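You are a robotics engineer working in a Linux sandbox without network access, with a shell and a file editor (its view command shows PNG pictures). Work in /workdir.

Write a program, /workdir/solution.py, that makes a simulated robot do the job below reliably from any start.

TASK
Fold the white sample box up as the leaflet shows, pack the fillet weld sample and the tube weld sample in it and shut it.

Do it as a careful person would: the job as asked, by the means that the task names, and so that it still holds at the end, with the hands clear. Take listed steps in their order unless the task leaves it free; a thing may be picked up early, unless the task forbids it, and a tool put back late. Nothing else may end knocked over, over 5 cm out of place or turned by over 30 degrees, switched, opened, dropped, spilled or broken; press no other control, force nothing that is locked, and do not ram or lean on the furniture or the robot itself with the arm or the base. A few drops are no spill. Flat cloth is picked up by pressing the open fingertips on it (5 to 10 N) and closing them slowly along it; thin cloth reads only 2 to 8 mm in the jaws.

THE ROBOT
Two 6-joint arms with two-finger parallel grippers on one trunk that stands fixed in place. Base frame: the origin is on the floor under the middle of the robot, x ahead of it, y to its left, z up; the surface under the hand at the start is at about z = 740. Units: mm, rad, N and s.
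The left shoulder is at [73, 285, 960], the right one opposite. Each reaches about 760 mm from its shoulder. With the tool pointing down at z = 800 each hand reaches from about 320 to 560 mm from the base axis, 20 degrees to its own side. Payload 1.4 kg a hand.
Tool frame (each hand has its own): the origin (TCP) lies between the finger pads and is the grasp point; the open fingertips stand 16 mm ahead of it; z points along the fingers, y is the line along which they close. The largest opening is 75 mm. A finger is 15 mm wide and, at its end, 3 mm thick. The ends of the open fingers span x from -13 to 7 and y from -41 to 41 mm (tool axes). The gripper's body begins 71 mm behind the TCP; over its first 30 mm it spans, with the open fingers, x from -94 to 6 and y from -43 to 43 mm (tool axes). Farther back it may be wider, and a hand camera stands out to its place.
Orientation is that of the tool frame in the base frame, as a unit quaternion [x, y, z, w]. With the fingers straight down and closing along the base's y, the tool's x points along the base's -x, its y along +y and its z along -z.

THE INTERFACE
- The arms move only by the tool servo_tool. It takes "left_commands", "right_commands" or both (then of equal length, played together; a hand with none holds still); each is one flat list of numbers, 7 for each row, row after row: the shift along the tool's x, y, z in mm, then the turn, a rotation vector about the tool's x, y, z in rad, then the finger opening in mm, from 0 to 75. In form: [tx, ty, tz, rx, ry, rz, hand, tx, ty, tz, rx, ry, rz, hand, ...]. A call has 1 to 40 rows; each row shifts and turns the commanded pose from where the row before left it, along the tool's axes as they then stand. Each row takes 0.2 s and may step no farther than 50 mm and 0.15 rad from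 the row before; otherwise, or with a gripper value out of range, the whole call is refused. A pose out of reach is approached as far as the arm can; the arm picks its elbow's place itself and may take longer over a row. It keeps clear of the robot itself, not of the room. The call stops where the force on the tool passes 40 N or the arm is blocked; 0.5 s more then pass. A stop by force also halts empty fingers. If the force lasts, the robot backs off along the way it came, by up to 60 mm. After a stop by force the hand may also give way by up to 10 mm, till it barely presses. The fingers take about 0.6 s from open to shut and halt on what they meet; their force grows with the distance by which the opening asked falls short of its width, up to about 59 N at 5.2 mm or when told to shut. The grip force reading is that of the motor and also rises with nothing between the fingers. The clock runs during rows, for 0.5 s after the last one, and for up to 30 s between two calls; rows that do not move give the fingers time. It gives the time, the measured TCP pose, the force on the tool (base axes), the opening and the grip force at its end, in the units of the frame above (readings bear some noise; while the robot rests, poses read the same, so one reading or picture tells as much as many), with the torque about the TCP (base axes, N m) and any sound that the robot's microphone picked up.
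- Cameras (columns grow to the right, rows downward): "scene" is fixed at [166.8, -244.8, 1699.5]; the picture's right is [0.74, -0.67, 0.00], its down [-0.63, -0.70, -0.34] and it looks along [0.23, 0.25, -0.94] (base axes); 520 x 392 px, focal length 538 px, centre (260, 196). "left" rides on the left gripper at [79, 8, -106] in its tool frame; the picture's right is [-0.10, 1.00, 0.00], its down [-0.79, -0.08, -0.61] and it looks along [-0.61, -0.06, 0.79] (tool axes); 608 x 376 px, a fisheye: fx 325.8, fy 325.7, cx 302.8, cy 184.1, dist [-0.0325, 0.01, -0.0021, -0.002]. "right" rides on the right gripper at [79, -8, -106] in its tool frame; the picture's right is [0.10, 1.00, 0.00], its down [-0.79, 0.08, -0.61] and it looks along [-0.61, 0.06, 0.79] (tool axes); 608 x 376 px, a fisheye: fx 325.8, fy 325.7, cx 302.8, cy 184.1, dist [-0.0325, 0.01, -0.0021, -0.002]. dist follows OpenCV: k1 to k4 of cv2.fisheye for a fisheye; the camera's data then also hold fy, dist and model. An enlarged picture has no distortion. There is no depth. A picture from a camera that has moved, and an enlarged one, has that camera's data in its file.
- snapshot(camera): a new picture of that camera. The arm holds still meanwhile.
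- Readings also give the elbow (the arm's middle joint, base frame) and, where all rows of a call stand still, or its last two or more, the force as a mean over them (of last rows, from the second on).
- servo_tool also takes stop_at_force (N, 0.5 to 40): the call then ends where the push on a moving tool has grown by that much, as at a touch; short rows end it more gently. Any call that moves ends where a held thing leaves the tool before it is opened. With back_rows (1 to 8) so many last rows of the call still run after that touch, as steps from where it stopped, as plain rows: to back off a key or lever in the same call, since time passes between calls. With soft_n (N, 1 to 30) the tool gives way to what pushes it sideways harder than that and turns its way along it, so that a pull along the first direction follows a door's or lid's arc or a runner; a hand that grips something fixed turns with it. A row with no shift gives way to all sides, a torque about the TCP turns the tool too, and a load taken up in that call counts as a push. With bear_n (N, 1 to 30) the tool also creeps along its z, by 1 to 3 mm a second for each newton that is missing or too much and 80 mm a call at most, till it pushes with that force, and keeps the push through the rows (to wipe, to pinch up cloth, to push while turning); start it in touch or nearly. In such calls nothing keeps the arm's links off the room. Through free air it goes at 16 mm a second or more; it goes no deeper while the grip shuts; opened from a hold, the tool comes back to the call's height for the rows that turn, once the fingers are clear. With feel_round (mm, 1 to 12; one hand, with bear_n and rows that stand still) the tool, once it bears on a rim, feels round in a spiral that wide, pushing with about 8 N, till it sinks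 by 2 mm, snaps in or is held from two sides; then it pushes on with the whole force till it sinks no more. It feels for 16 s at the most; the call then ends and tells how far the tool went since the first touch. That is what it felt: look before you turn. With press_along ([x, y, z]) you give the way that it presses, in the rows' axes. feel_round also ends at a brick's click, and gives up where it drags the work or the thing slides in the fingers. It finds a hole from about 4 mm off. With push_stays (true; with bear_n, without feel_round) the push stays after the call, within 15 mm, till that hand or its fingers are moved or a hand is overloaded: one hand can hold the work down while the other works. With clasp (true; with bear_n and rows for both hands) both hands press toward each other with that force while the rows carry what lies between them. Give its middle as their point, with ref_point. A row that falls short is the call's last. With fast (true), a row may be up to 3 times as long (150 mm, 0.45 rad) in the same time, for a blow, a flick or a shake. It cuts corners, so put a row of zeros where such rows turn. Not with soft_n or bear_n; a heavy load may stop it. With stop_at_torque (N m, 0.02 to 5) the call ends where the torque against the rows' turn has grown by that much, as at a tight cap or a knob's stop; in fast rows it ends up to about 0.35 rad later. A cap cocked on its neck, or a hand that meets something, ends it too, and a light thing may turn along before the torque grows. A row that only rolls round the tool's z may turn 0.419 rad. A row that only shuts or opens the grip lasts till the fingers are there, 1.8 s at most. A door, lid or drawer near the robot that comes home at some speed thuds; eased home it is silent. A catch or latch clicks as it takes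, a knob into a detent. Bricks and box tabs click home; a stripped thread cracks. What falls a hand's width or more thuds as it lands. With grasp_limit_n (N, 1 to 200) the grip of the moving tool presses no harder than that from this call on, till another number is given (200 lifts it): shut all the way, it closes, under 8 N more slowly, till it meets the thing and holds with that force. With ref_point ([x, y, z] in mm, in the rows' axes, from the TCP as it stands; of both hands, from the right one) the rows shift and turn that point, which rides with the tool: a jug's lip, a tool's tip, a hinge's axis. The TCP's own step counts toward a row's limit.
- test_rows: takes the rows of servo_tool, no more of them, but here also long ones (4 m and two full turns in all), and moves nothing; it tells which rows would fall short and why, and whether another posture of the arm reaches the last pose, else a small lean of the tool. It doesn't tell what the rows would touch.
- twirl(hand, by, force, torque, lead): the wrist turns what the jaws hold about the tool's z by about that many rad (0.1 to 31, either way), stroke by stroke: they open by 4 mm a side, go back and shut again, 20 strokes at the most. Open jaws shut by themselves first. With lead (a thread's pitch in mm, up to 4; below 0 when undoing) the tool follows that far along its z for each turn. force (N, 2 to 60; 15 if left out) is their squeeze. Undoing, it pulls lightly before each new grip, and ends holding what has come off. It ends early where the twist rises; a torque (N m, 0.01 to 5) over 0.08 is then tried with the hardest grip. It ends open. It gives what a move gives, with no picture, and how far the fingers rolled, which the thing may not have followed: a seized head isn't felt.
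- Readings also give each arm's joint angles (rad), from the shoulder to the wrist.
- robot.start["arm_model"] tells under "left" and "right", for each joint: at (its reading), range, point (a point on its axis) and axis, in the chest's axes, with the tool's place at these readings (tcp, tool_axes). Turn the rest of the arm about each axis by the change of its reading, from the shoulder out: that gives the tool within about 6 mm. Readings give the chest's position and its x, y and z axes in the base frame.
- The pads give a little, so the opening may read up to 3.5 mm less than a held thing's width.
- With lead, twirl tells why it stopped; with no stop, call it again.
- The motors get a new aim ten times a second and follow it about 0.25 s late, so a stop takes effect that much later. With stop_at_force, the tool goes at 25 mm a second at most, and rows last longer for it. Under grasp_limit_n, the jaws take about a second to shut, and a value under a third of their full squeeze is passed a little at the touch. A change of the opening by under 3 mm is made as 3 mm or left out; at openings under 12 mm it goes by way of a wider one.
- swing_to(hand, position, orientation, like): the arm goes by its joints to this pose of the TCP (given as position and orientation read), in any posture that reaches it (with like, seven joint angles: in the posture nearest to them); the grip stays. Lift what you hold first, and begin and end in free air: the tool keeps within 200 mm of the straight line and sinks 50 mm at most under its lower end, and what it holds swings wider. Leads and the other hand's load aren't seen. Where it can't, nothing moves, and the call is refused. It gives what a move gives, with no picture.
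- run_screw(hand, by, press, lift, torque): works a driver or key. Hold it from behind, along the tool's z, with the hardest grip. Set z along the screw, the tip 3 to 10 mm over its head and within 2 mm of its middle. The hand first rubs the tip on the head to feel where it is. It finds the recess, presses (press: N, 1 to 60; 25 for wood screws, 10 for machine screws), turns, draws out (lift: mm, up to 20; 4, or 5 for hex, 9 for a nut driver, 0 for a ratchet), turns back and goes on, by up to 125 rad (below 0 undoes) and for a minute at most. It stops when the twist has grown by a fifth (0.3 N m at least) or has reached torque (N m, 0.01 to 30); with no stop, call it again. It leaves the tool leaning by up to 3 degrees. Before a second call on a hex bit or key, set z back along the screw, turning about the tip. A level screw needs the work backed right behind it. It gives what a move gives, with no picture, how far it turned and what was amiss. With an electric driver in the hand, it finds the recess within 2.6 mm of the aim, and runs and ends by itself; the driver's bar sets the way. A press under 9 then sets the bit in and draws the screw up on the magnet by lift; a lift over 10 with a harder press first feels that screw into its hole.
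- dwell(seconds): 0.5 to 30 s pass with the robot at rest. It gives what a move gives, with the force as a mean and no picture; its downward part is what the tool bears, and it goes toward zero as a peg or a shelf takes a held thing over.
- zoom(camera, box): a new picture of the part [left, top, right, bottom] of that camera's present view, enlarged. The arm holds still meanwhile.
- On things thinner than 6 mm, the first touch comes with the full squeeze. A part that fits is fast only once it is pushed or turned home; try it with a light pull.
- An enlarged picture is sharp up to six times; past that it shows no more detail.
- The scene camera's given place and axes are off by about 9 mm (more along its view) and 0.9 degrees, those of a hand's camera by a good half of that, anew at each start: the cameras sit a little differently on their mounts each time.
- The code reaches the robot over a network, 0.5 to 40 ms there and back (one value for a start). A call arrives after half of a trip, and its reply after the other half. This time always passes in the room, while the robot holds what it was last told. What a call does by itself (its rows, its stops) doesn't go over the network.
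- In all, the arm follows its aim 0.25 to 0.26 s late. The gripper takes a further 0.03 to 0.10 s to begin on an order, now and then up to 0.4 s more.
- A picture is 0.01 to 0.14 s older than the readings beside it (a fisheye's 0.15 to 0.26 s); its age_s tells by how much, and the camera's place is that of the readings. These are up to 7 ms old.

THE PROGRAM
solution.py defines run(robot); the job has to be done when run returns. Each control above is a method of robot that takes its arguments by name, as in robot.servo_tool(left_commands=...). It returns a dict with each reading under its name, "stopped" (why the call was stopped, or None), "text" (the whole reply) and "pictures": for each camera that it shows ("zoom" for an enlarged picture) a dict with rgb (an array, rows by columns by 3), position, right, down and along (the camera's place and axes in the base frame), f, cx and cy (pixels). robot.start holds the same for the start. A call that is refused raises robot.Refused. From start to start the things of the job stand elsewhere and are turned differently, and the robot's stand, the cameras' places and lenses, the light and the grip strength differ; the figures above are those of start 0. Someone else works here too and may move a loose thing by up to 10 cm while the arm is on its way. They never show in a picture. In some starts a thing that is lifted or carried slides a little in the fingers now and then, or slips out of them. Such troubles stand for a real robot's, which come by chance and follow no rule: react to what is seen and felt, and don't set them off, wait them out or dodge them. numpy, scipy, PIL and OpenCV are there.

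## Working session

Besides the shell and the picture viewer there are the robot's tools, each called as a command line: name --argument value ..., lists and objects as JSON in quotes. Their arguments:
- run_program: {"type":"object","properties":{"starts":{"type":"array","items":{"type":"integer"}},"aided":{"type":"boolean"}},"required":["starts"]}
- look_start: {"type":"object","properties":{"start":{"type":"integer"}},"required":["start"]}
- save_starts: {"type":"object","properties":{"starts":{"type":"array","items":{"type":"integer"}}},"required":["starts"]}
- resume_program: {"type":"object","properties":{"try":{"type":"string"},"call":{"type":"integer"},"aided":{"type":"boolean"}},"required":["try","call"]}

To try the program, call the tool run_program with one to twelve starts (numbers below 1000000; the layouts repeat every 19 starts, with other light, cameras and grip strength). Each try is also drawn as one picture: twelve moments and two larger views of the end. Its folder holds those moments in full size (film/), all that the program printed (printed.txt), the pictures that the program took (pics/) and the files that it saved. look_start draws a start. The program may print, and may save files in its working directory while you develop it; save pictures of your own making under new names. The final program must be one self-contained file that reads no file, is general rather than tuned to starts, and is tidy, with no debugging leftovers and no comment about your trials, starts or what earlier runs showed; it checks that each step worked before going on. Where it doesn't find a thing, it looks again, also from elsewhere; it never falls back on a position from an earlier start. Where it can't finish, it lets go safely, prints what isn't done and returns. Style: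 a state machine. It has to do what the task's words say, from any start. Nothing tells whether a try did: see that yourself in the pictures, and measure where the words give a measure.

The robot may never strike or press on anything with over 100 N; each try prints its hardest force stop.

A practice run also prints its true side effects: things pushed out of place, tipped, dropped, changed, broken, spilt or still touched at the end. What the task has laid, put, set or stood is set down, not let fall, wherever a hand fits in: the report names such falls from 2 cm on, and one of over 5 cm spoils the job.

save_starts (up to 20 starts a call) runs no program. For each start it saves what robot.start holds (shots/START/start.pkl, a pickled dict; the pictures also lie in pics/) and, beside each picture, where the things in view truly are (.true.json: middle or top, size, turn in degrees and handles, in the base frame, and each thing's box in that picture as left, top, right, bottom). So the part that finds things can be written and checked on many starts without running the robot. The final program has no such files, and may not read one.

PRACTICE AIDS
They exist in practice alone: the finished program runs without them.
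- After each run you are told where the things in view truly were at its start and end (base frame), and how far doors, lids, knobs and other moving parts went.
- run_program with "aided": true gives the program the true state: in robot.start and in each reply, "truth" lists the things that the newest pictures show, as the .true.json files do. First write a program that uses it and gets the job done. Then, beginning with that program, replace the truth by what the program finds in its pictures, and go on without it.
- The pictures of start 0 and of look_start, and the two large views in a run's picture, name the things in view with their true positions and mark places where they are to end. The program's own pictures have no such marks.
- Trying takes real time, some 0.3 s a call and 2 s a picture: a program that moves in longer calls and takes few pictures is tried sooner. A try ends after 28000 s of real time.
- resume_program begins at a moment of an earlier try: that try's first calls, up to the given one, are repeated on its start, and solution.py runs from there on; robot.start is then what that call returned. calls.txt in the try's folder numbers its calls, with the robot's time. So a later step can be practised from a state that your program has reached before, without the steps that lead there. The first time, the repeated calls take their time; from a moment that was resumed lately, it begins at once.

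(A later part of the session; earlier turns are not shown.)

```bash
cd /workdir; ls -R runs/002_start6; head -c 2500 runs/002_start6/printed.txt; cat runs/002_start6/calls.txt
```

```text
runs/002_start6:
calls.txt
film
film.png
pics
printed.txt
solution.py

runs/002_start6/film:
00_0s.png
01_0s.png
02_0s.png
03_0s.png
04_0s.png
05_0s.png
06_0s.png
07_0s.png
08_0s.png
09_0s.png
10_0s.png
11_0s.png

runs/002_start6/pics:
000_left.json
000_left.png
000_right.json
000_right.png
000_scene.json
000_scene.png
001_zoom.json
001_zoom.png
002_zoom.json
002_zoom.png
003_zoom.json
003_zoom.png
004_zoom.json
004_zoom.png
005_zoom.json
005_zoom.png
006_zoom.json
006_zoom.png
007_zoom.json
007_zoom.png
008_zoom.json
008_zoom.png
009_zoom.json
009_zoom.png
010_zoom.json
010_zoom.png
{'position': array([ 568.6,  584.8, 1440.7]), 'right': array([-0.9867,  0.1624,  0.    ]), 'down': array([ 0.113 ,  0.6866, -0.7182]), 'along': array([-0.1166, -0.7087, -0.6958]), 'f': 947.8, 'cx': 509.6, 'cy': 384.2, 'age_s': 0.094, 'rgb': (392, 520, 3)} None
{'position': array([ 568.6,  584.8, 1440.7]), 'right': array([-0.9867,  0.1624,  0.    ]), 'down': array([ 0.113 ,  0.6866, -0.7182]), 'along': array([-0.1166, -0.7087, -0.6958]), 'f': 2514.5, 'cx': 1248.0, 'cy': 812.2, 'age_s': 0.081, 'rgb': (392, 520, 3)} None
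{'position': array([ 568.6,  584.8, 1440.7]), 'right': array([-0.9867,  0.1624,  0.    ]), 'down': array([ 0.113 ,  0.6866, -0.7182]), 'along': array([-0.1166, -0.7087, -0.6958]), 'f': 2514.5, 'cx': 884.0, 'cy': 916.2, 'age_s': 0.091, 'rgb': (392, 520, 3)} None
{'position': array([ 568.6,  584.8, 1440.7]), 'right': array([-0.9867,  0.1624,  0.    ]), 'down': array([ 0.113 ,  0.6866, -0.7182]), 'along': array([-0.1166, -0.7087, -0.6958]), 'f': 2514.5, 'cx': 624.0, 'cy': 1019.2, 'age_s': 0.077, 'rgb': (392, 520, 3)} None
{'position': array([ 568.6,  584.8, 1440.7]), 'right': array([-0.9867,  0.1624,  0.    ]), 'down': array([ 0.113 ,  0.6866, -0.7182]), 'along': array([-0.1166, -0.7087, -0.6958]), 'f': 2514.5, 'cx': 1144.0, 'cy': 500.2, 'age_s': 0.097, 'rgb': (392, 520, 3)} None
{'position': array([ 568.6,  584.8, 1440.7]), 'right': array([-0.9867,  0.1624,  0.    ]), 'down': array([ 0.113 ,  0.6866, -0.7182]), 'along': array([-0.1166, -0.7087, -0.6958]), 'f': 2514.5, 'cx': 832.0, 'cy': 604.2, 'age_s': 0.094, 'rgb': (392, 520, 3)} None
{'position': array([ 568.6,  584.8, 1440.7]), 'right': array([-0.9867,  0.1624,  0.    ]), 'down': array([ 0.113 ,  0.6866, -0.7182]), 'along': array([-0.1166, -0.7087, -0.6958]), 'f': 2514.5, 'cx': 520.0, 'cy': 760.2, 'age_s': 0.081, 'rgb': (392, 520, 3)} None
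{'position': array([ 568.6,  584.8, 1440.7]), 'right': array([-0.9867,  0.1624,  0.    ]), 'down': array([ 0.113 ,  0.6866, -0.7182]), 'along': array([-0.1166, -0.7087, -0.6958]), 'f': 758.2, 'cx': 314.9, 'cy': 134.8, 'age_s': 0.101, 'rgb': (392, 520, 3)} None
{'position': array([ 568.6,  584.8, 1440.7]), 'right': array([-0.9867,  0.1624,  0.    ]), 'down': array([ 0.113 ,  0.6866, -0.7182]), 'along': array([-0.1166, -0.7087, -0.6958]), 'f': 1676.3, 'cx': 312.0, 'cy': 268.8, 'age_s': 0.088, 'rgb': (392, 520, 3)} None
{'position': array([ 568.6,  584.8, 1440.7]), 'right': array([-0.9867,  0.1624,  0.    ]), 'down': array([ 0.113 ,  0.6866, -0.7182]), 'along1 0.0 s zoom
2 0.1 s zoom
3 0.1 s zoom
4 0.1 s zoom
5 0.1 s zoom
6 0.1 s zoom
7 0.2 s zoom
8 0.2 s zoom
9 0.2 s zoom
10 0.2 s zoom
```

View /workdir/runs/002_start6/film.png

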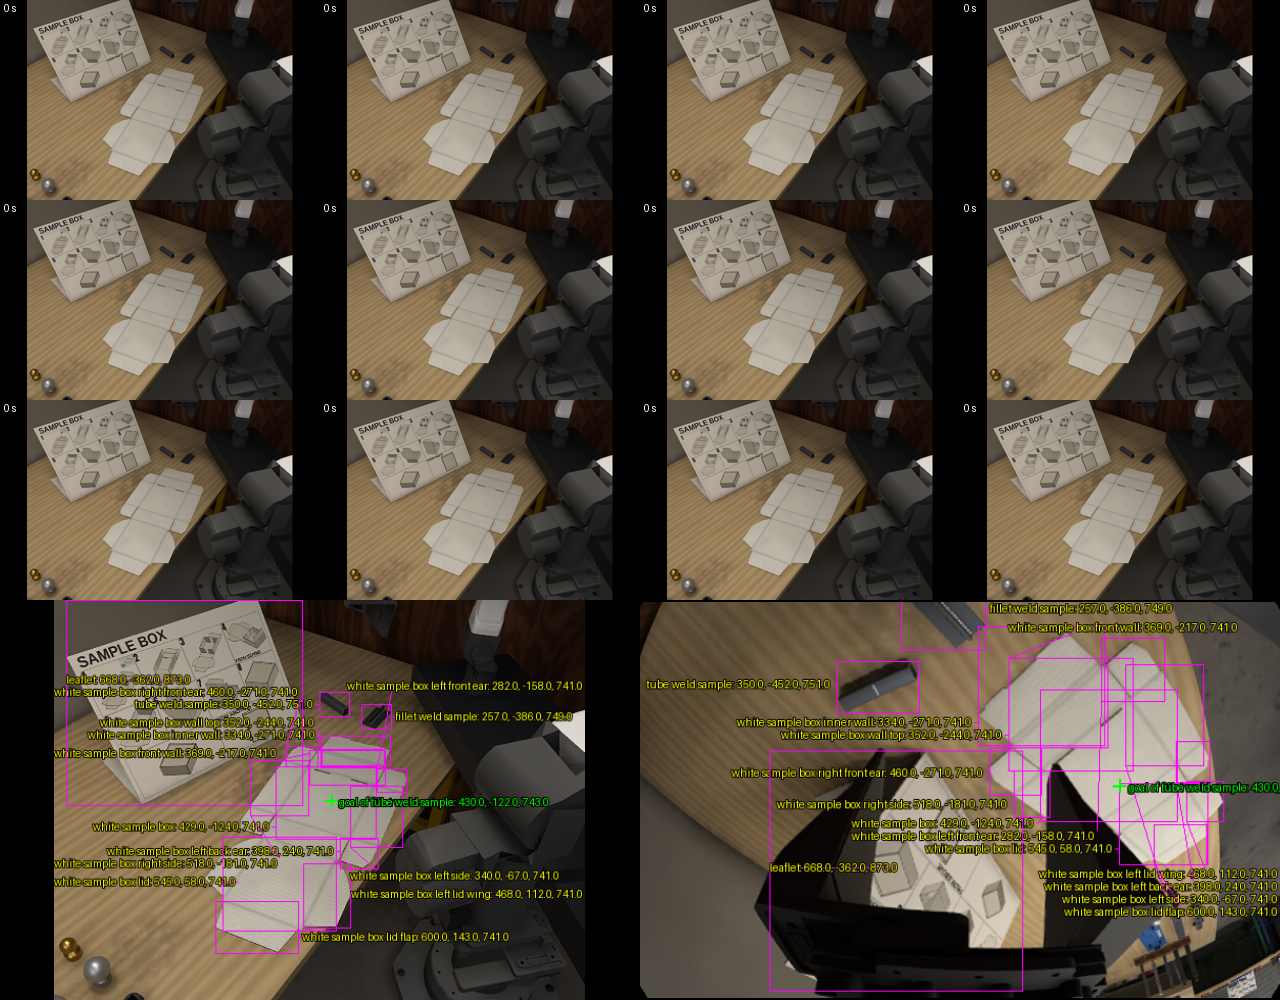

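```bash
cd /workdir; cat > mont.py <<'E'
import sys
from PIL import Image, ImageDraw
def mont(out,files,cols=3,scale=1.0):
    ims=[Image.open(f).convert('RGB') for f in files]
    if scale!=1: ims=[i.resize((int(i.width*scale),int(i.height*scale)),Image.LANCZOS) for i in ims]
    w=max(i.width for i in ims);h=max(i.height for i in ims)
    cols=min(cols,len(ims))
    W=Image.new('RGB',(w*cols,h*((len(ims)+cols-1)//cols)))
    d=ImageDraw.Draw(W)
    for j,i in enumerate(ims):
        W.paste(i,(w*(j%cols),h*(j//cols))); d.text((w*(j%cols)+3,h*(j//cols)+3),files[j].split('/')[-1],fill=(255,255,0))
    W.save(out)
if __name__=='__main__':
    mont(sys.argv[1],sys.argv[4:],int(sys.argv[2]),float(sys.argv[3]))
E
python3 mont.py tmp/a.png 3 1 runs/002_start6/pics/00[2-7]_zoom.png; python3 mont.py tmp/b.png 2 1.5 runs/002_start6/pics/00[189]_zoom.png runs/002_start6/pics/010_zoom.png
```

```text
(no output)
```

View /workdir/tmp/a.png

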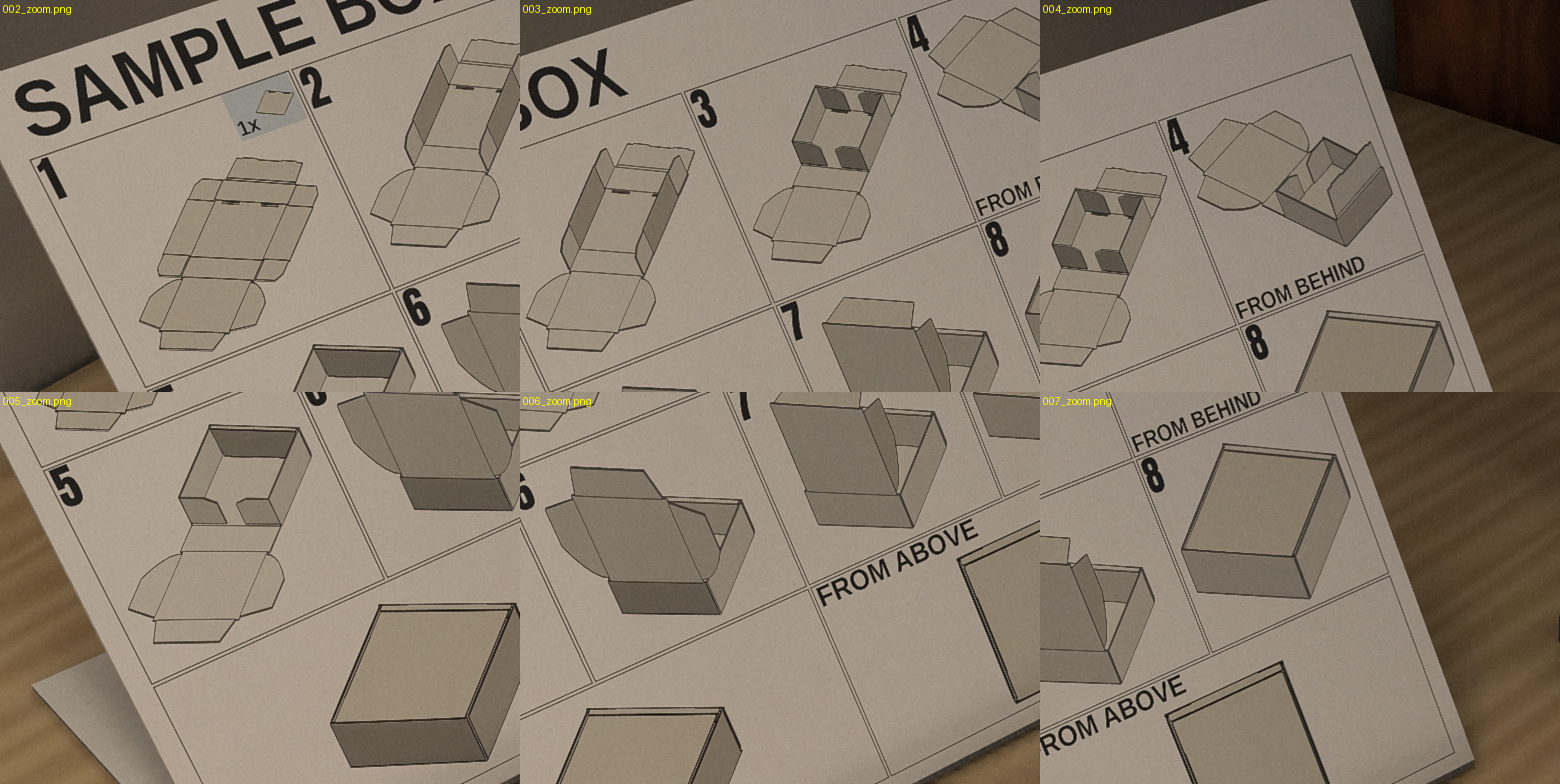

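View /workdir/tmp/b.png

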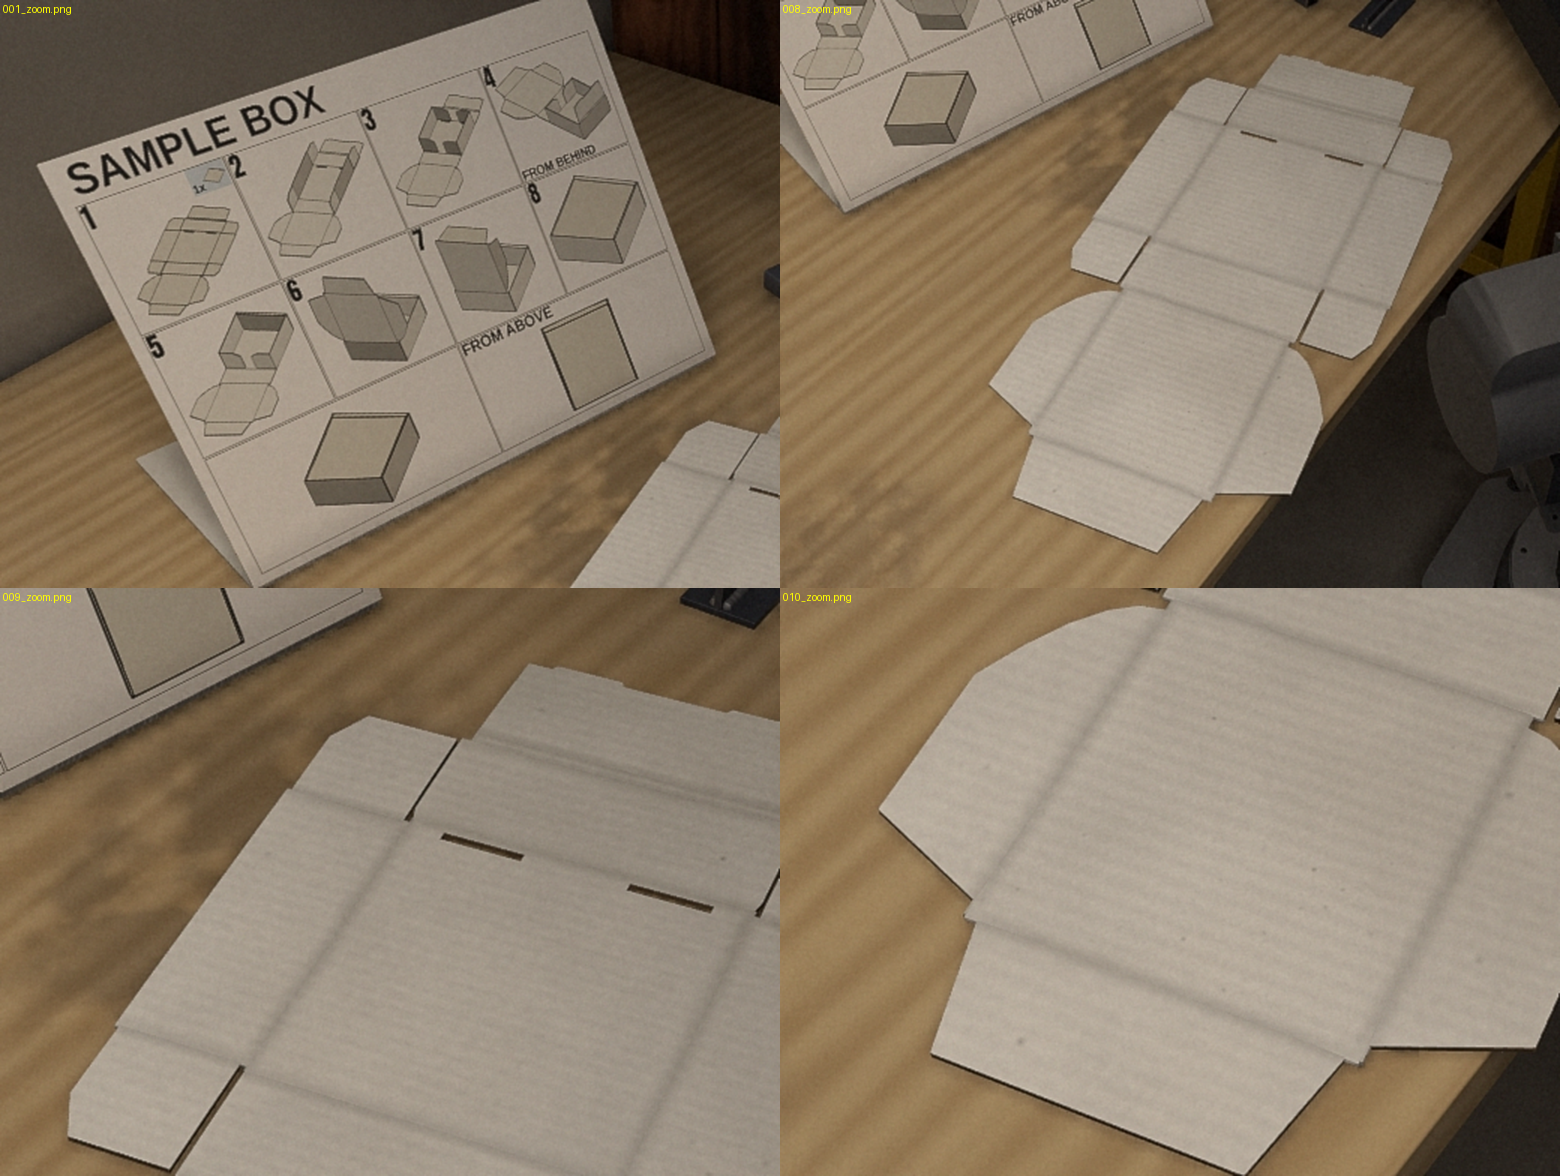

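```bash
cd /workdir; cat > geo.py <<'E'
import json,pickle,numpy as np,collections
acc=collections.defaultdict(list)
for i in range(19):
    th={}
    for c in ['scene','left','right']:
        for t in json.load(open(f'shots/{i}/pics/000_{c}.true.json'))['things']: th[t['name']]=t
    c=np.array(th['white sample box']['centre'][:2])
    # yaw from far centres
    v=np.zeros(2)
    for n,sg in (('lid flap',1),('lid',1),('inner wall',-1),('back wall',1),('front wall',-1),('wall top',-1)):
        t=th.get('white sample box '+n)
        if t:
            d=sg*(np.array(t['centre'][:2])-c); v+=d*np.linalg.norm(d)
    y=v/np.linalg.norm(v); x=np.array([y[1],-y[0]])
    R=np.array([x,y])
    for n,t in th.items():
        if 'moves' in t:
            for k in ('centre','pivot'): acc[n,k].append(R@(np.array(t[k][:2])-c))
            acc[n,'axis'].append(R@np.array(t['axis'][:2]))
            if 'handles' in t: acc[n,'handle'].append(R@(np.array(t['handles'][0][:2])-c))
        if 'inside' in n: acc[n,'top'].append(R@(np.array(t['top'][:2])-c))
for k in sorted(acc): print(k,np.mean(acc[k],0).round(1),np.std(acc[k],0).round(1),len(acc[k]))
E
python3 geo.py
cat > rect.py <<'E'
import json,numpy as np,cv2
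def proj(cam,P):
    d=P-np.array(cam['position']); x=d@np.array(cam['right']);y=d@np.array(cam['down']);z=d@np.array(cam['along'])
    return np.stack([cam['cx']+cam['f']*x/z,cam['cy']+cam['f']*y/z],-1)
yaw=np.radians(-33);c=np.array([429,-124,743.])
s=2.8
u,v=np.meshgrid(np.arange(-230,370,1/s),np.arange(-160,160,1/s))
P=c+v[...,None]*np.array([np.cos(yaw),np.sin(yaw),0])+u[...,None]*np.array([-np.sin(yaw),np.cos(yaw),0])
out=None
for n in ('008','009','010'):
    cam=json.load(open(f'runs/002_start6/pics/{n}_zoom.json'));im=cv2.imread(f'runs/002_start6/pics/{n}_zoom.png')
    q=proj(cam,P).astype(np.float32)-0.5
    w=cv2.remap(im,q[...,0],q[...,1],cv2.INTER_CUBIC)
    m=(q[...,0]>1)&(q[...,0]<518)&(q[...,1]>1)&(q[...,1]<390)
    if out is None: out=w
    else: out[m]=w[m]
cv2.imwrite('tmp/a.png',out)
E
python3 rect.py
```

```text
('white sample box back wall', 'axis') [ 1. -0.] [0. 0.] 15
('white sample box back wall', 'centre') [  0.  110.7] [0.3 0.5] 15
('white sample box back wall', 'pivot') [ 0.  81.6] [0.4 0.5] 15
('white sample box front wall', 'axis') [-1. -0.] [0. 0.] 17
('white sample box front wall', 'centre') [-1.000e-01 -1.107e+02] [0.4 0.4] 17
('white sample box front wall', 'pivot') [  0.1 -81.6] [0.4 0.4] 17
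('white sample box inner wall', 'axis') [-1. -0.] [0. 0.] 17
('white sample box inner wall', 'centre') [-1.00e-01 -1.75e+02] [0.4 0.5] 17
('white sample box inner wall', 'handle') [-1.000e-01 -1.957e+02] [0.3 0.4] 17
('white sample box inner wall', 'pivot') [  -0.2 -146.4] [0.4 0.3] 17
('white sample box inside', 'top') [-0.1  1.8] [0.3 0.4] 19
('white sample box left back ear', 'axis') [ 1. -0.] [0. 0.] 18
('white sample box left back ear', 'centre') [-105.4  107.6] [0.5 0.4] 18
('white sample box left back ear', 'handle') [-94.2 130.3] [0.5 0.4] 18
('white sample box left back ear', 'pivot') [-106.3   78.1] [0.4 0.4] 18
('white sample box left front ear', 'axis') [-1.  0.] [0. 0.] 18
('white sample box left front ear', 'centre') [-105.5 -107.6] [0.3 0.5] 18
('white sample box left front ear', 'handle') [ -94.3 -130.1] [0.4 0.5] 18
('white sample box left front ear', 'pivot') [-106.2  -78.1] [0.4 0.4] 18
('white sample box left lid wing', 'axis') [0. 1.] [0. 0.] 17
('white sample box left lid wing', 'centre') [-94.4 219.7] [0.5 0.4] 17
('white sample box left lid wing', 'handle') [-114.  234.] [0.6 0.4] 17
('white sample box left lid wing', 'pivot') [-71.9 216.4] [0.4 0.4] 17
('white sample box left side', 'axis') [0. 1.] [0. 0.] 16
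('white sample box left side', 'centre') [-105.7    0. ] [0.4 0.4] 16
('white sample box left side', 'pivot') [-76.5  -0.2] [0.4 0.4] 16
('white sample box lid', 'axis') [1. 0.] [0. 0.] 18
('white sample box lid', 'centre') [ -0.  216.4] [0.4 0.5] 18
('white sample box lid', 'pivot') [  0.  139.7] [0.4 0.3] 18
('white sample box lid flap', 'axis') [ 1. -0.] [0. 0.] 4
('white sample box lid flap', 'centre') [-3.000e-01  3.172e+02] [0.1 0.2] 4
('white sample box lid flap', 'handle') [-3.000e-01  3.348e+02] [0.4 0.2] 4
('white sample box lid flap', 'pivot') [-2.000e-01  2.928e+02] [0.6 0.2] 4
('white sample box right back ear', 'axis') [ 1. -0.] [0. 0.] 15
('white sample box right back ear', 'centre') [105.5 107.7] [0.4 0.5] 15
('white sample box right back ear', 'handle') [101.3 130.2] [0.4 0.4] 15
('white sample box right back ear', 'pivot') [106.3  78.3] [0.4 0.3] 15
('white sample box right front ear', 'axis') [-1.  0.] [0. 0.] 14
('white sample box right front ear', 'centre') [ 105.6 -107.6] [0.3 0.5] 14
('white sample box right front ear', 'handle') [ 101.2 -130.1] [0.4 0.5] 14
('white sample box right front ear', 'pivot') [106.3 -78.3] [0.4 0.5] 14
('white sample box right lid wing', 'axis') [ 0. -1.] [0. 0.] 8
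('white sample box right lid wing', 'centre') [ 94.3 219.8] [0.5 0.3] 8
('white sample box right lid wing', 'handle') [114.1 234. ] [0.4 0.5] 8
('white sample box right lid wing', 'pivot') [ 72.1 216.4] [0.4 0.4] 8
('white sample box right side', 'axis') [ 0. -1.] [0. 0.] 15
('white sample box right side', 'centre') [105.8  -0. ] [0.4 0.4] 15
('white sample box right side', 'pivot') [76.3  0.1] [0.4 0.4] 15
('white sample box wall top', 'axis') [-1. -0.] [0. 0.] 18
('white sample box wall top', 'centre') [   0.  -143.2] [0.3 0.4] 18
('white sample box wall top', 'pivot') [-1.000e-01 -1.396e+02] [0.5 0.5] 18
```

View /workdir/tmp/a.png

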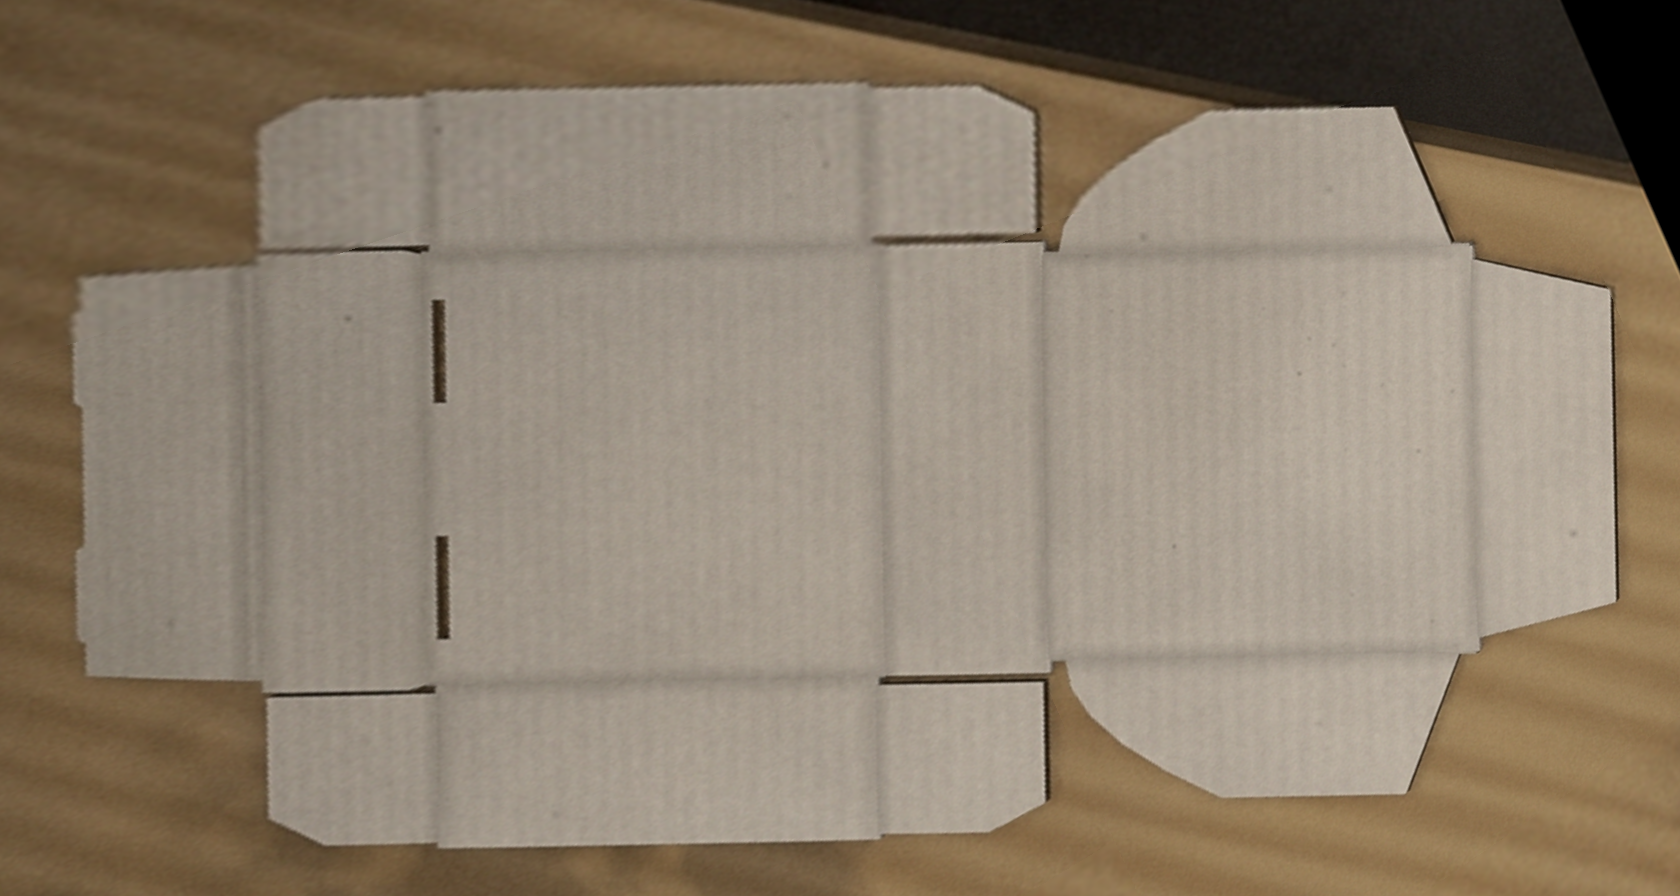

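```bash
cd /workdir
cat > solution.py <<'E'
import numpy as np, time
from scipy.spatial.transform import Rotation as Rot
def run(robot):
    r=robot.start
    def show(r,tag):
        print(tag,r['time_s'],r['left_position'],r['left_orientation'],r['left_force'],r['left_width'],r['stopped'],list(r['pictures']) if 'pictures' in r else None, len(r.get('truth',[])))
    show(r,'start')
    for i in range(3):
        t=time.time(); r=robot.servo_tool(left_commands=[0,0,0,0,0,0,75]); show(r,'zero %.2f'%(time.time()-t))
    print(r['text'])
    for d in ([0,0,30],[0,0,30],[0,0,-30],[0,0,-2],[0,0,-2],[0,0,-2],[0,0,-2],[0,0,2],[0,0,2],[0,0,2],[0,0,2],[30,0,0],[-2,0,0],[-2,0,0],[-2,0,0],[-2,0,0],[-2,0,0],[-30,0,0],[0,30,0],[0,-2,0],[0,-2,0],[0,-2,0],[0,-2,0],[0,-2,0],[0,-30,0]):
        t=time.time(); r=robot.servo_tool(left_commands=d+[0,0,0,75]); show(r,str(d)+' %.2f'%(time.time()-t))
    r=robot.dwell(seconds=2); show(r,'dwell'); print(r['text'])
    r=robot.servo_tool(left_commands=[0,0,0,0,0,0,0]); show(r,'close')
    t=time.time(); r=robot.snapshot(camera='left'); print(time.time()-t, r.keys(), r['text'])
    r=robot.test_rows(left_commands=[0,0,500,0,0,0,0]); print(r)
E
```

```text
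(no output)
```

run_program --starts '[5]' --aided true

```text
start 5: the program ran to its end; ended at 24 s after 32 calls; force stops 0; side effects: none; picture: runs/003_start5/film.png
truly, at the start (base frame, mm): white sample box middle [469.0, 127.0, 741.0], turned 9.0 degrees; fillet weld sample middle [575.0, -111.0, 749.0], turned 61.0 degrees; white sample box inside top [469.0, 129.0, 743.0], turned 9.0 degrees; tube weld sample middle [413.0, -221.0, 751.0], turned 122.0 degrees; white sample box left side middle [365.0, 110.0, 741.0], turned to -0.0 degrees (shut 90.0, open 0.0); white sample box left back ear middle [348.0, 216.0, 741.0], turned to 0.0 degrees (shut 90.0, open 0.0); white sample box left front ear middle [383.0, 4.0, 741.0], turned to -0.0 degrees (shut 90.0, open 0.0); white sample box back wall middle [451.0, 237.0, 741.0], turned to -0.0 degrees (shut 90.0, open 0.0); white sample box left lid wing middle [340.0, 329.0, 741.0], turned to 0.0 degrees (shut 90.0, open 0.0); white sample box front wall middle [487.0, 18.0, 741.0], turned to -0.0 degrees (shut 90.0, open 0.0); white sample box lid middle [434.0, 341.0, 741.0], turned to 0.0 degrees (shut 90.0, open 0.0); white sample box wall top middle [493.0, -14.0, 741.0], turned to -0.0 degrees (shut 90.0, open 0.0); white sample box inner wall middle [498.0, -45.0, 741.0], turned to -0.0 degrees (shut 90.0, open 0.0); white sample box right side middle [574.0, 145.0, 741.0], turned to -0.0 degrees (shut 90.0, open 0.0); white sample box right back ear middle [556.0, 251.0, 741.0], turned to 0.0 degrees (shut 90.0, open 0.0); white sample box right front ear middle [591.0, 38.0, 741.0], turned to -0.0 degrees (shut 90.0, open 0.0)
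truly, at the end (base frame, mm): white sample box middle [469.0, 127.0, 741.0], turned 9.0 degrees; fillet weld sample middle [575.0, -111.0, 749.0], turned 61.0 degrees; white sample box inside top [469.0, 129.0, 743.0], turned 9.0 degrees; tube weld sample middle [413.0, -221.0, 751.0], turned 122.0 degrees; white sample box left side middle [365.0, 110.0, 741.0], turned to -0.0 degrees (shut 90.0, open 0.0); white sample box left back ear middle [348.0, 216.0, 741.0], turned to 0.0 degrees (shut 90.0, open 0.0); white sample box left front ear middle [383.0, 4.0, 741.0], turned to -0.0 degrees (shut 90.0, open 0.0); white sample box back wall middle [451.0, 237.0, 741.0], turned to -0.0 degrees (shut 90.0, open 0.0); white sample box left lid wing middle [340.0, 329.0, 741.0], turned to 0.0 degrees (shut 90.0, open 0.0); white sample box front wall middle [487.0, 18.0, 741.0], turned to -0.0 degrees (shut 90.0, open 0.0); white sample box wall top middle [493.0, -14.0, 741.0], turned to -0.0 degrees (shut 90.0, open 0.0); white sample box lid middle [434.0, 341.0, 741.0], turned to 0.0 degrees (shut 90.0, open 0.0); white sample box inner wall middle [498.0, -45.0, 741.0], turned to -0.0 degrees (shut 90.0, open 0.0); white sample box right side middle [574.0, 145.0, 741.0], turned to -0.0 degrees (shut 90.0, open 0.0); white sample box right back ear middle [556.0, 251.0, 741.0], turned to 0.0 degrees (shut 90.0, open 0.0); white sample box right front ear middle [591.0, 38.0, 741.0], turned to -0.0 degrees (shut 90.0, open 0.0)
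truly, parts that move: white sample box left side turns from 90 (shut) to 0 (open) degrees: -0 at the start, -0 to -0 on the way, -0 at the end; white sample box left back ear turns from 90 (shut) to 0 (open) degrees: 0 at the start, 0 to 0 on the way, 0 at the end; white sample box left front ear turns from 90 (shut) to 0 (open) degrees: -0 at the start, -0 to -0 on the way, -0 at the end; white sample box back wall turns from 90 (shut) to 0 (open) degrees: -0 at the start, -0 to -0 on the way, -0 at the end; white sample box left lid wing turns from 90 (shut) to 0 (open) degrees: 0 at the start, 0 to 0 on the way, 0 at the end; white sample box front wall turns from 90 (shut) to 0 (open) degrees: -0 at the start, -0 to -0 on the way, -0 at the end; white sample box lid turns from 90 (shut) to 0 (open) degrees: 0 at the start, 0 to 0 on the way, 0 at the end; white sample box wall top turns from 90 (shut) to 0 (open) degrees: -0 at the start, -0 to -0 on the way, -0 at the end
 box left side', 'centre': [365.0, 110.0, 741.0], 'moves': 'turns', 'axis': [-0.16, 0.99, 0.0], 'pivot': [394.0, 115.0, 741.0], 'now': -0.0, 'shut_open': [90.0, 0.0]}, {'name': 'white sample box left back ear', 'centre': [348.0, 216.0, 741.0], 'handles': [[355.0, 241.0, 741.0]], 'moves': 'turns', 'axis': [0.99, 0.16, 0.0], 'pivot': [352.0, 187.0, 741.0], 'now': 0.0, 'shut_open': [90.0, 0.0]}, {'name': 'white sample box left front ear', 'centre': [383.0, 4.0, 741.0], 'handles': [[398.0, -16.0, 741.0]], 'moves': 'turns', 'axis': [-0.99, -0.16, 0.0], 'pivot': [377.0, 33.0, 741.0], 'now': -0.0, 'shut_open': [90.0, 0.0]}, {'name': 'white sample box back wall', 'centre': [451.0, 237.0, 741.0], 'moves': 'turns', 'axis': [0.99, 0.16, 0.0], 'pivot': [456.0, 208.0, 741.0], 'now': -0.0, 'shut_open': [90.0,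 0.0]}, {'name': 'white sample box left lid wing', 'centre': [340.0, 329.0, 741.0], 'handles': [[319.0, 340.0, 741.0]], 'moves': 'turns', 'axis': [-0.16, 0.99, 0.0], 'pivot': [363.0, 329.0, 741.0], 'now': 0.0, 'shut_open': [90.0, 0.0]}, {'name': 'white sample box front wall', 'centre': [487.0, 18.0, 741.0], 'moves': 'turns', 'axis': [-0.99, -0.16, 0.0], 'pivot': [483.0, 47.0, 741.0], 'now': -0.0, 'shut_open': [90.0, 0.0]}, {'name': 'white sample box wall top', 'centre': [493.0, -14.0, 741.0], 'moves': 'turns', 'axis': [-0.99, -0.16, 0.0], 'pivot': [492.0, -10.0, 741.0], 'now': -0.0, 'shut_open': [90.0, 0.0]}, {'name': 'white sample box lid', 'centre': [434.0, 341.0, 741.0], 'moves': 'turns', 'axis': [0.99, 0.16, 0.0], 'pivot': [447.0, 265.0, 741.0], 'now': 0.0, 'shut_open': [90.0, 0.0]}, {'name': 'white sample box inner wall', 'centre': [498.0, -45.0, 741.0], 'handles': [[501.0, -66.0, 741.0]], 'moves': 'turns', 'axis': [-0.99, -0.16, 0.0], 'pivot': [493.0, -17.0, 741.0], 'now': -0.0, 'shut_open': [90.0, 0.0]}, {'name': 'white sample box right side', 'centre': [574.0, 145.0, 741.0], 'moves': 'turns', 'axis': [0.16, -0.99, 0.0], 'pivot': [545.0, 140.0, 741.0], 'now': -0.0, 'shut_open': [90.0, 0.0]}, {'name': 'white sample box right back ear', 'centre': [556.0, 251.0, 741.0], 'handles': [[548.0, 272.0, 741.0]], 'moves': 'turns', 'axis': [0.99, 0.16, 0.0], 'pivot': [561.0, 222.0, 741.0], 'now': 0.0, 'shut_open': [90.0, 0.0]}, {'name': 'white sample box right front ear', 'centre': [591.0, 38.0, 741.0], 'handles': [[590.0, 16.0, 741.0]], 'moves': 'turns', 'axis': [-0.99, -0.16, 0.0], 'pivot': [587.0, 68.0, 741.0], 'now': -0.0, 'shut_open': [90.0, 0.0]}], 'pictures': {}}
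```

```bash
cd /workdir; cut -c1-330 runs/003_start5/printed.txt; ls runs/003_start5/pics
```

```text
start 0.0 [301.1, 147.2, 985.5] [0.001, 1.0, 0.003, 0.003] [0.2, -0.4, 0.3] 75.0 None ['scene', 'right', 'left'] 16
zero 0.41 0.7 [301.2, 147.5, 985.5] [0.001, 1.0, 0.003, 0.003] [-0.2, -0.3, 0.1] 75.0 None [] 16
zero 0.36 1.5 [301.2, 147.5, 985.5] [0.001, 1.0, 0.003, 0.003] [-0.2, 0.0, 0.1] 75.0 None [] 16
zero 0.38 2.2 [301.2, 147.5, 985.5] [0.001, 1.0, 0.003, 0.003] [0.1, 0.6, 0.2] 75.0 None [] 16
time_s: 2.2
left_position: [301.2, 147.5, 985.5]
left_orientation: [0.001, 1.0, 0.003, 0.003]
left_force: [0.1, 0.6, 0.2]
left_mean force: [0.34, 0.25, 0.03]
left_torque: [-0.01, 0.0, 0.0]
left_width: 75.0
left_gripper_force: 0.0
left_joint angles: [0.494, 0.192, 0.0, 1.592, 1.354, 1.578, 0.494]
left_elbow: [121.9, 267.1, 1219.1]
right_position: [286.6, -172.1, 997.5]
right_orientation: [0.0, 1.0, 0.005, 0.003]
right_force: [0.5, 0.5, 0.4]
right_mean force: [-0.28, 0.2, 0.05]
right_torque: [-0.04, -0.02, -0.01]
right_width: 75.0
right_gripper_force: 0.1
right_joint angles: [0.436, 0.096, 0.0, 1.655, 1.381, 1.564, 0.436]
right_elbow: [100.9, -281.1, 1222.8]
left joints allow a turn about the tool's z of: [2.618, -1.571]
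chest position: [0.1, 0.0, 960.1]
chest axes: [[1.0, 0.0, 0.0], [0.0, 1.0, 0.0], [0.0, 0.0, 1.0]]
[0, 0, 30] 0.39 2.9 [301.0, 147.1, 957.7] [0.001, 1.0, 0.002, 0.005] [2.9, -1.6, 1.0] 75.0 None [] 16
[0, 0, 30] 1.89 3.6 [301.6, 147.7, 930.5] [0.0, 1.0, -0.001, 0.01] [0.1, -1.6, 1.9] 75.0 None [] 16
[0, 0, -30] 0.41 4.4 [299.2, 149.0, 949.9] [0.001, 1.0, 0.004, -0.001] [-0.9, 0.4, -2.3] 75.0 None [] 16
[0, 0, -2] 0.37 5.1 [299.6, 149.2, 952.8] [0.001, 1.0, 0.004, -0.001] [-0.8, 0.8, -1.3] 75.0 None [] 16
[0, 0, -2] 0.49 5.8 [299.7, 148.5, 954.8] [0.001, 1.0, 0.004, 0.0] [-0.7, -0.2, -1.4] 75.0 None [] 16
[0, 0, -2] 0.38 6.5 [299.6, 148.4, 956.5] [0.002, 1.0, 0.004, -0.001] [-1.0, 0.6, -1.4] 75.0 None [] 16
[0, 0, -2] 0.38 7.2 [299.6, 148.2, 958.5] [0.002, 1.0, 0.004, -0.001] [-0.4, 0.1, -1.9] 75.0 None [] 16
[0, 0, 2] 0.37 8.0 [299.9, 148.3, 958.5] [0.001, 1.0, 0.004, -0.001] [-1.2, 0.2, -1.3] 75.0 None [] 16
[0, 0, 2] 0.38 8.7 [300.1, 148.3, 958.4] [0.001, 1.0, 0.004, 0.0] [-1.3, -0.1, -0.6] 75.0 None [] 16
[0, 0, 2] 0.35 9.4 [301.1, 147.7, 958.0] [0.001, 1.0, 0.003, 0.002] [1.5, -0.6, 1.6] 75.0 None [] 16
[0, 0, 2] 0.34 10.1 [301.4, 147.5, 956.5] [0.001, 1.0, 0.003, 0.003] [1.3, -0.7, 0.6] 75.0 None [] 16
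[30, 0, 0] 0.51 11.0 [273.6, 146.8, 956.3] [0.002, 1.0, 0.003, 0.001] [4.0, -1.9, 2.0] 75.0 None [] 16
[-2, 0, 0] 0.34 11.7 [272.1, 147.5, 955.7] [0.002, 1.0, 0.004, -0.001] [0.5, -0.2, 0.6] 75.0 None [] 16
[-2, 0, 0] 0.36 12.4 [273.2, 147.5, 955.3] [0.001, 1.0, 0.004, 0.0] [-0.9, -0.6, -0.6] 75.0 None [] 16
[-2, 0, 0] 0.36 13.1 [273.7, 148.4, 955.3] [0.001, 1.0, 0.004, 0.0] [-2.1, 0.4, -1.2] 75.0 None [] 16
[-2, 0, 0] 0.38 13.9 [274.3, 147.9, 955.3] [0.001, 1.0, 0.004, 0.0] [-3.6, 1.0, -1.3] 75.0 None [] 16
[-2, 0, 0] 0.36 14.6 [277.7, 147.7, 956.0] [0.001, 1.0, 0.003, 0.002] [-1.4, 1.0, -0.5] 75.0 None [] 16
[-30, 0, 0] 0.36 15.3 [308.3, 147.5, 957.2] [0.0, 1.0, 0.001, 0.006] [-4.6, 2.0, -2.2] 75.0 None [] 16
[0, 30, 0] 0.46 16.0 [312.6, 175.5, 955.6] [0.001, 1.0, 0.004, 0.003] [3.2, -1.6, 0.1] 75.0 None [] 16
[0, -2, 0] 0.37 16.8 [312.6, 175.5, 955.8] [0.001, 1.0, 0.004, 0.003] [1.0, -1.4, -0.2] 75.0 None [] 16
[0, -2, 0] 0.36 17.5 [312.4, 174.6, 955.8] [0.003, 1.0, 0.004, 0.003] [0.1, 1.0, 0.7] 75.0 None [] 16
[0, -2, 0] 0.36 18.2 [311.6, 173.4, 955.9] [0.002, 1.0, 0.003, 0.003] [1.0, -0.3, -0.1] 75.0 None [] 16
[0, -2, 0] 0.37 18.9 [311.0, 171.7, 956.0] [0.002, 1.0, 0.003, 0.003] [-0.8, 0.3, 0.7] 75.0 None [] 16
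[0, -2, 0] 0.37 19.6 [310.4, 169.9, 955.8] [0.002, 1.0, 0.003, 0.003] [-2.0, 0.9, -0.8] 75.0 None [] 16
[0, -30, 0] 0.38 20.4 [309.4, 140.3, 955.7] [0.002, 1.0, 0.002, 0.005] [-3.6, 2.1, -1.4] 75.0 None [] 16
dwell 22.9 [310.1, 139.4, 956.1] [0.002, 1.0, 0.001, 0.006] [-2.9, 2.0, -0.3] 75.0 None [] 16
time_s: 22.9
left_position: [310.1, 139.4, 956.1]
left_orientation: [0.002, 1.0, 0.001, 0.006]
left_force: [-2.9, 2.0, -0.3]
left_mean force: [-2.39, 1.8, -1.23]
left_torque: [-0.05, -0.02, -0.03]
left_width: 75.0
left_gripper_force: 0.1
left_joint angles: [0.504, 0.236, 0.0, 1.655, 1.243, 1.578, 0.499]
left_elbow: [131.0, 261.0, 1217.0]
right_position: [286.6, -172.2, 997.4]
right_orientation: [0.0, 1.0, 0.005, 0.003]
right_force: [0.5, -0.3, 0.1]
right_mean force: [-0.02, -0.05, 0.11]
right_torque: [-0.02, -0.01, -0.03]
right_width: 75.0
right_gripper_force: 0.1
right_joint angles: [0.436, 0.096, 0.0, 1.655, 1.381, 1.564, 0.436]
right_elbow: [100.9, -281.1, 1222.8]
chest position: [0.1, 0.0, 960.1]
chest axes: [[1.0, 0.0, 0.0], [0.0, 1.0, 0.0], [0.0, 0.0, 1.0]]
close 24.0 [310.2, 139.3, 956.1] [0.002, 1.0, 0.001, 0.005] [-0.2, 1.0, 0.5] 0.0 None [] 16
0.6996455192565918 dict_keys(['stopped', 'text', 'taken', 'truth', 'pictures']) taken
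{'stopped': None, 'text': 'every row is in reach', 'every row is in reach': '', 'truth': [{'name': 'white sample box', 'centre': [469.0, 127.0, 741.0], 'size': [153.0, 163.0, 3.0], 'yaw': 9.0, 'tilt': 0, 'foot_top_z': [740.0, 743.0]}, {'name': 'fillet weld sample', 'centre': [575.0, -111.0, 749.0], 'size': [80.0, 40.0, 18.0], 'y
000_left.json
000_left.png
000_right.json
000_right.png
000_scene.json
000_scene.png
035_left.json
035_left.png
```

```bash
cd /workdir; cat > rect2.py <<'E'
import json,numpy as np,cv2,pickle
from rect import proj
s=0.3
Y,X=np.meshgrid(np.arange(650,-650,-1/s),np.arange(1000,0,-1/s))
P=np.stack([X,Y,np.full_like(X,740)],-1)
ims=[]
for i in range(19):
    st=pickle.load(open(f'shots/{i}/start.pkl','rb'));cam=st['pictures']['scene']
    q=proj(cam,P).astype(np.float32)
    w=cv2.remap(cam['rgb'][...,::-1].copy(),q[...,0],q[...,1],cv2.INTER_LINEAR)
    w=cv2.convertScaleAbs(w,alpha=1.4)
    f=lambda x,y:(int((650-y)*s),int((1000-x)*s))
    for sg in (1,-1): cv2.circle(w,f(60,sg*300),int(534*s),(0,255,0),1)
    for x in range(100,1000,100): cv2.line(w,f(x,650),f(x,620),(0,0,255)); cv2.line(w,f(x,10),f(x,-10),(0,0,255))
    cv2.putText(w,str(i),(5,20),0,0.7,(0,255,255),2)
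    ims.append(w)
ims.append(ims[0]*0)
cv2.imwrite('tmp/a.png',np.vstack([np.hstack(ims[4*j:4*j+4]) for j in range(5)]))
E
python3 rect2.py
```

```text
(no output)
```

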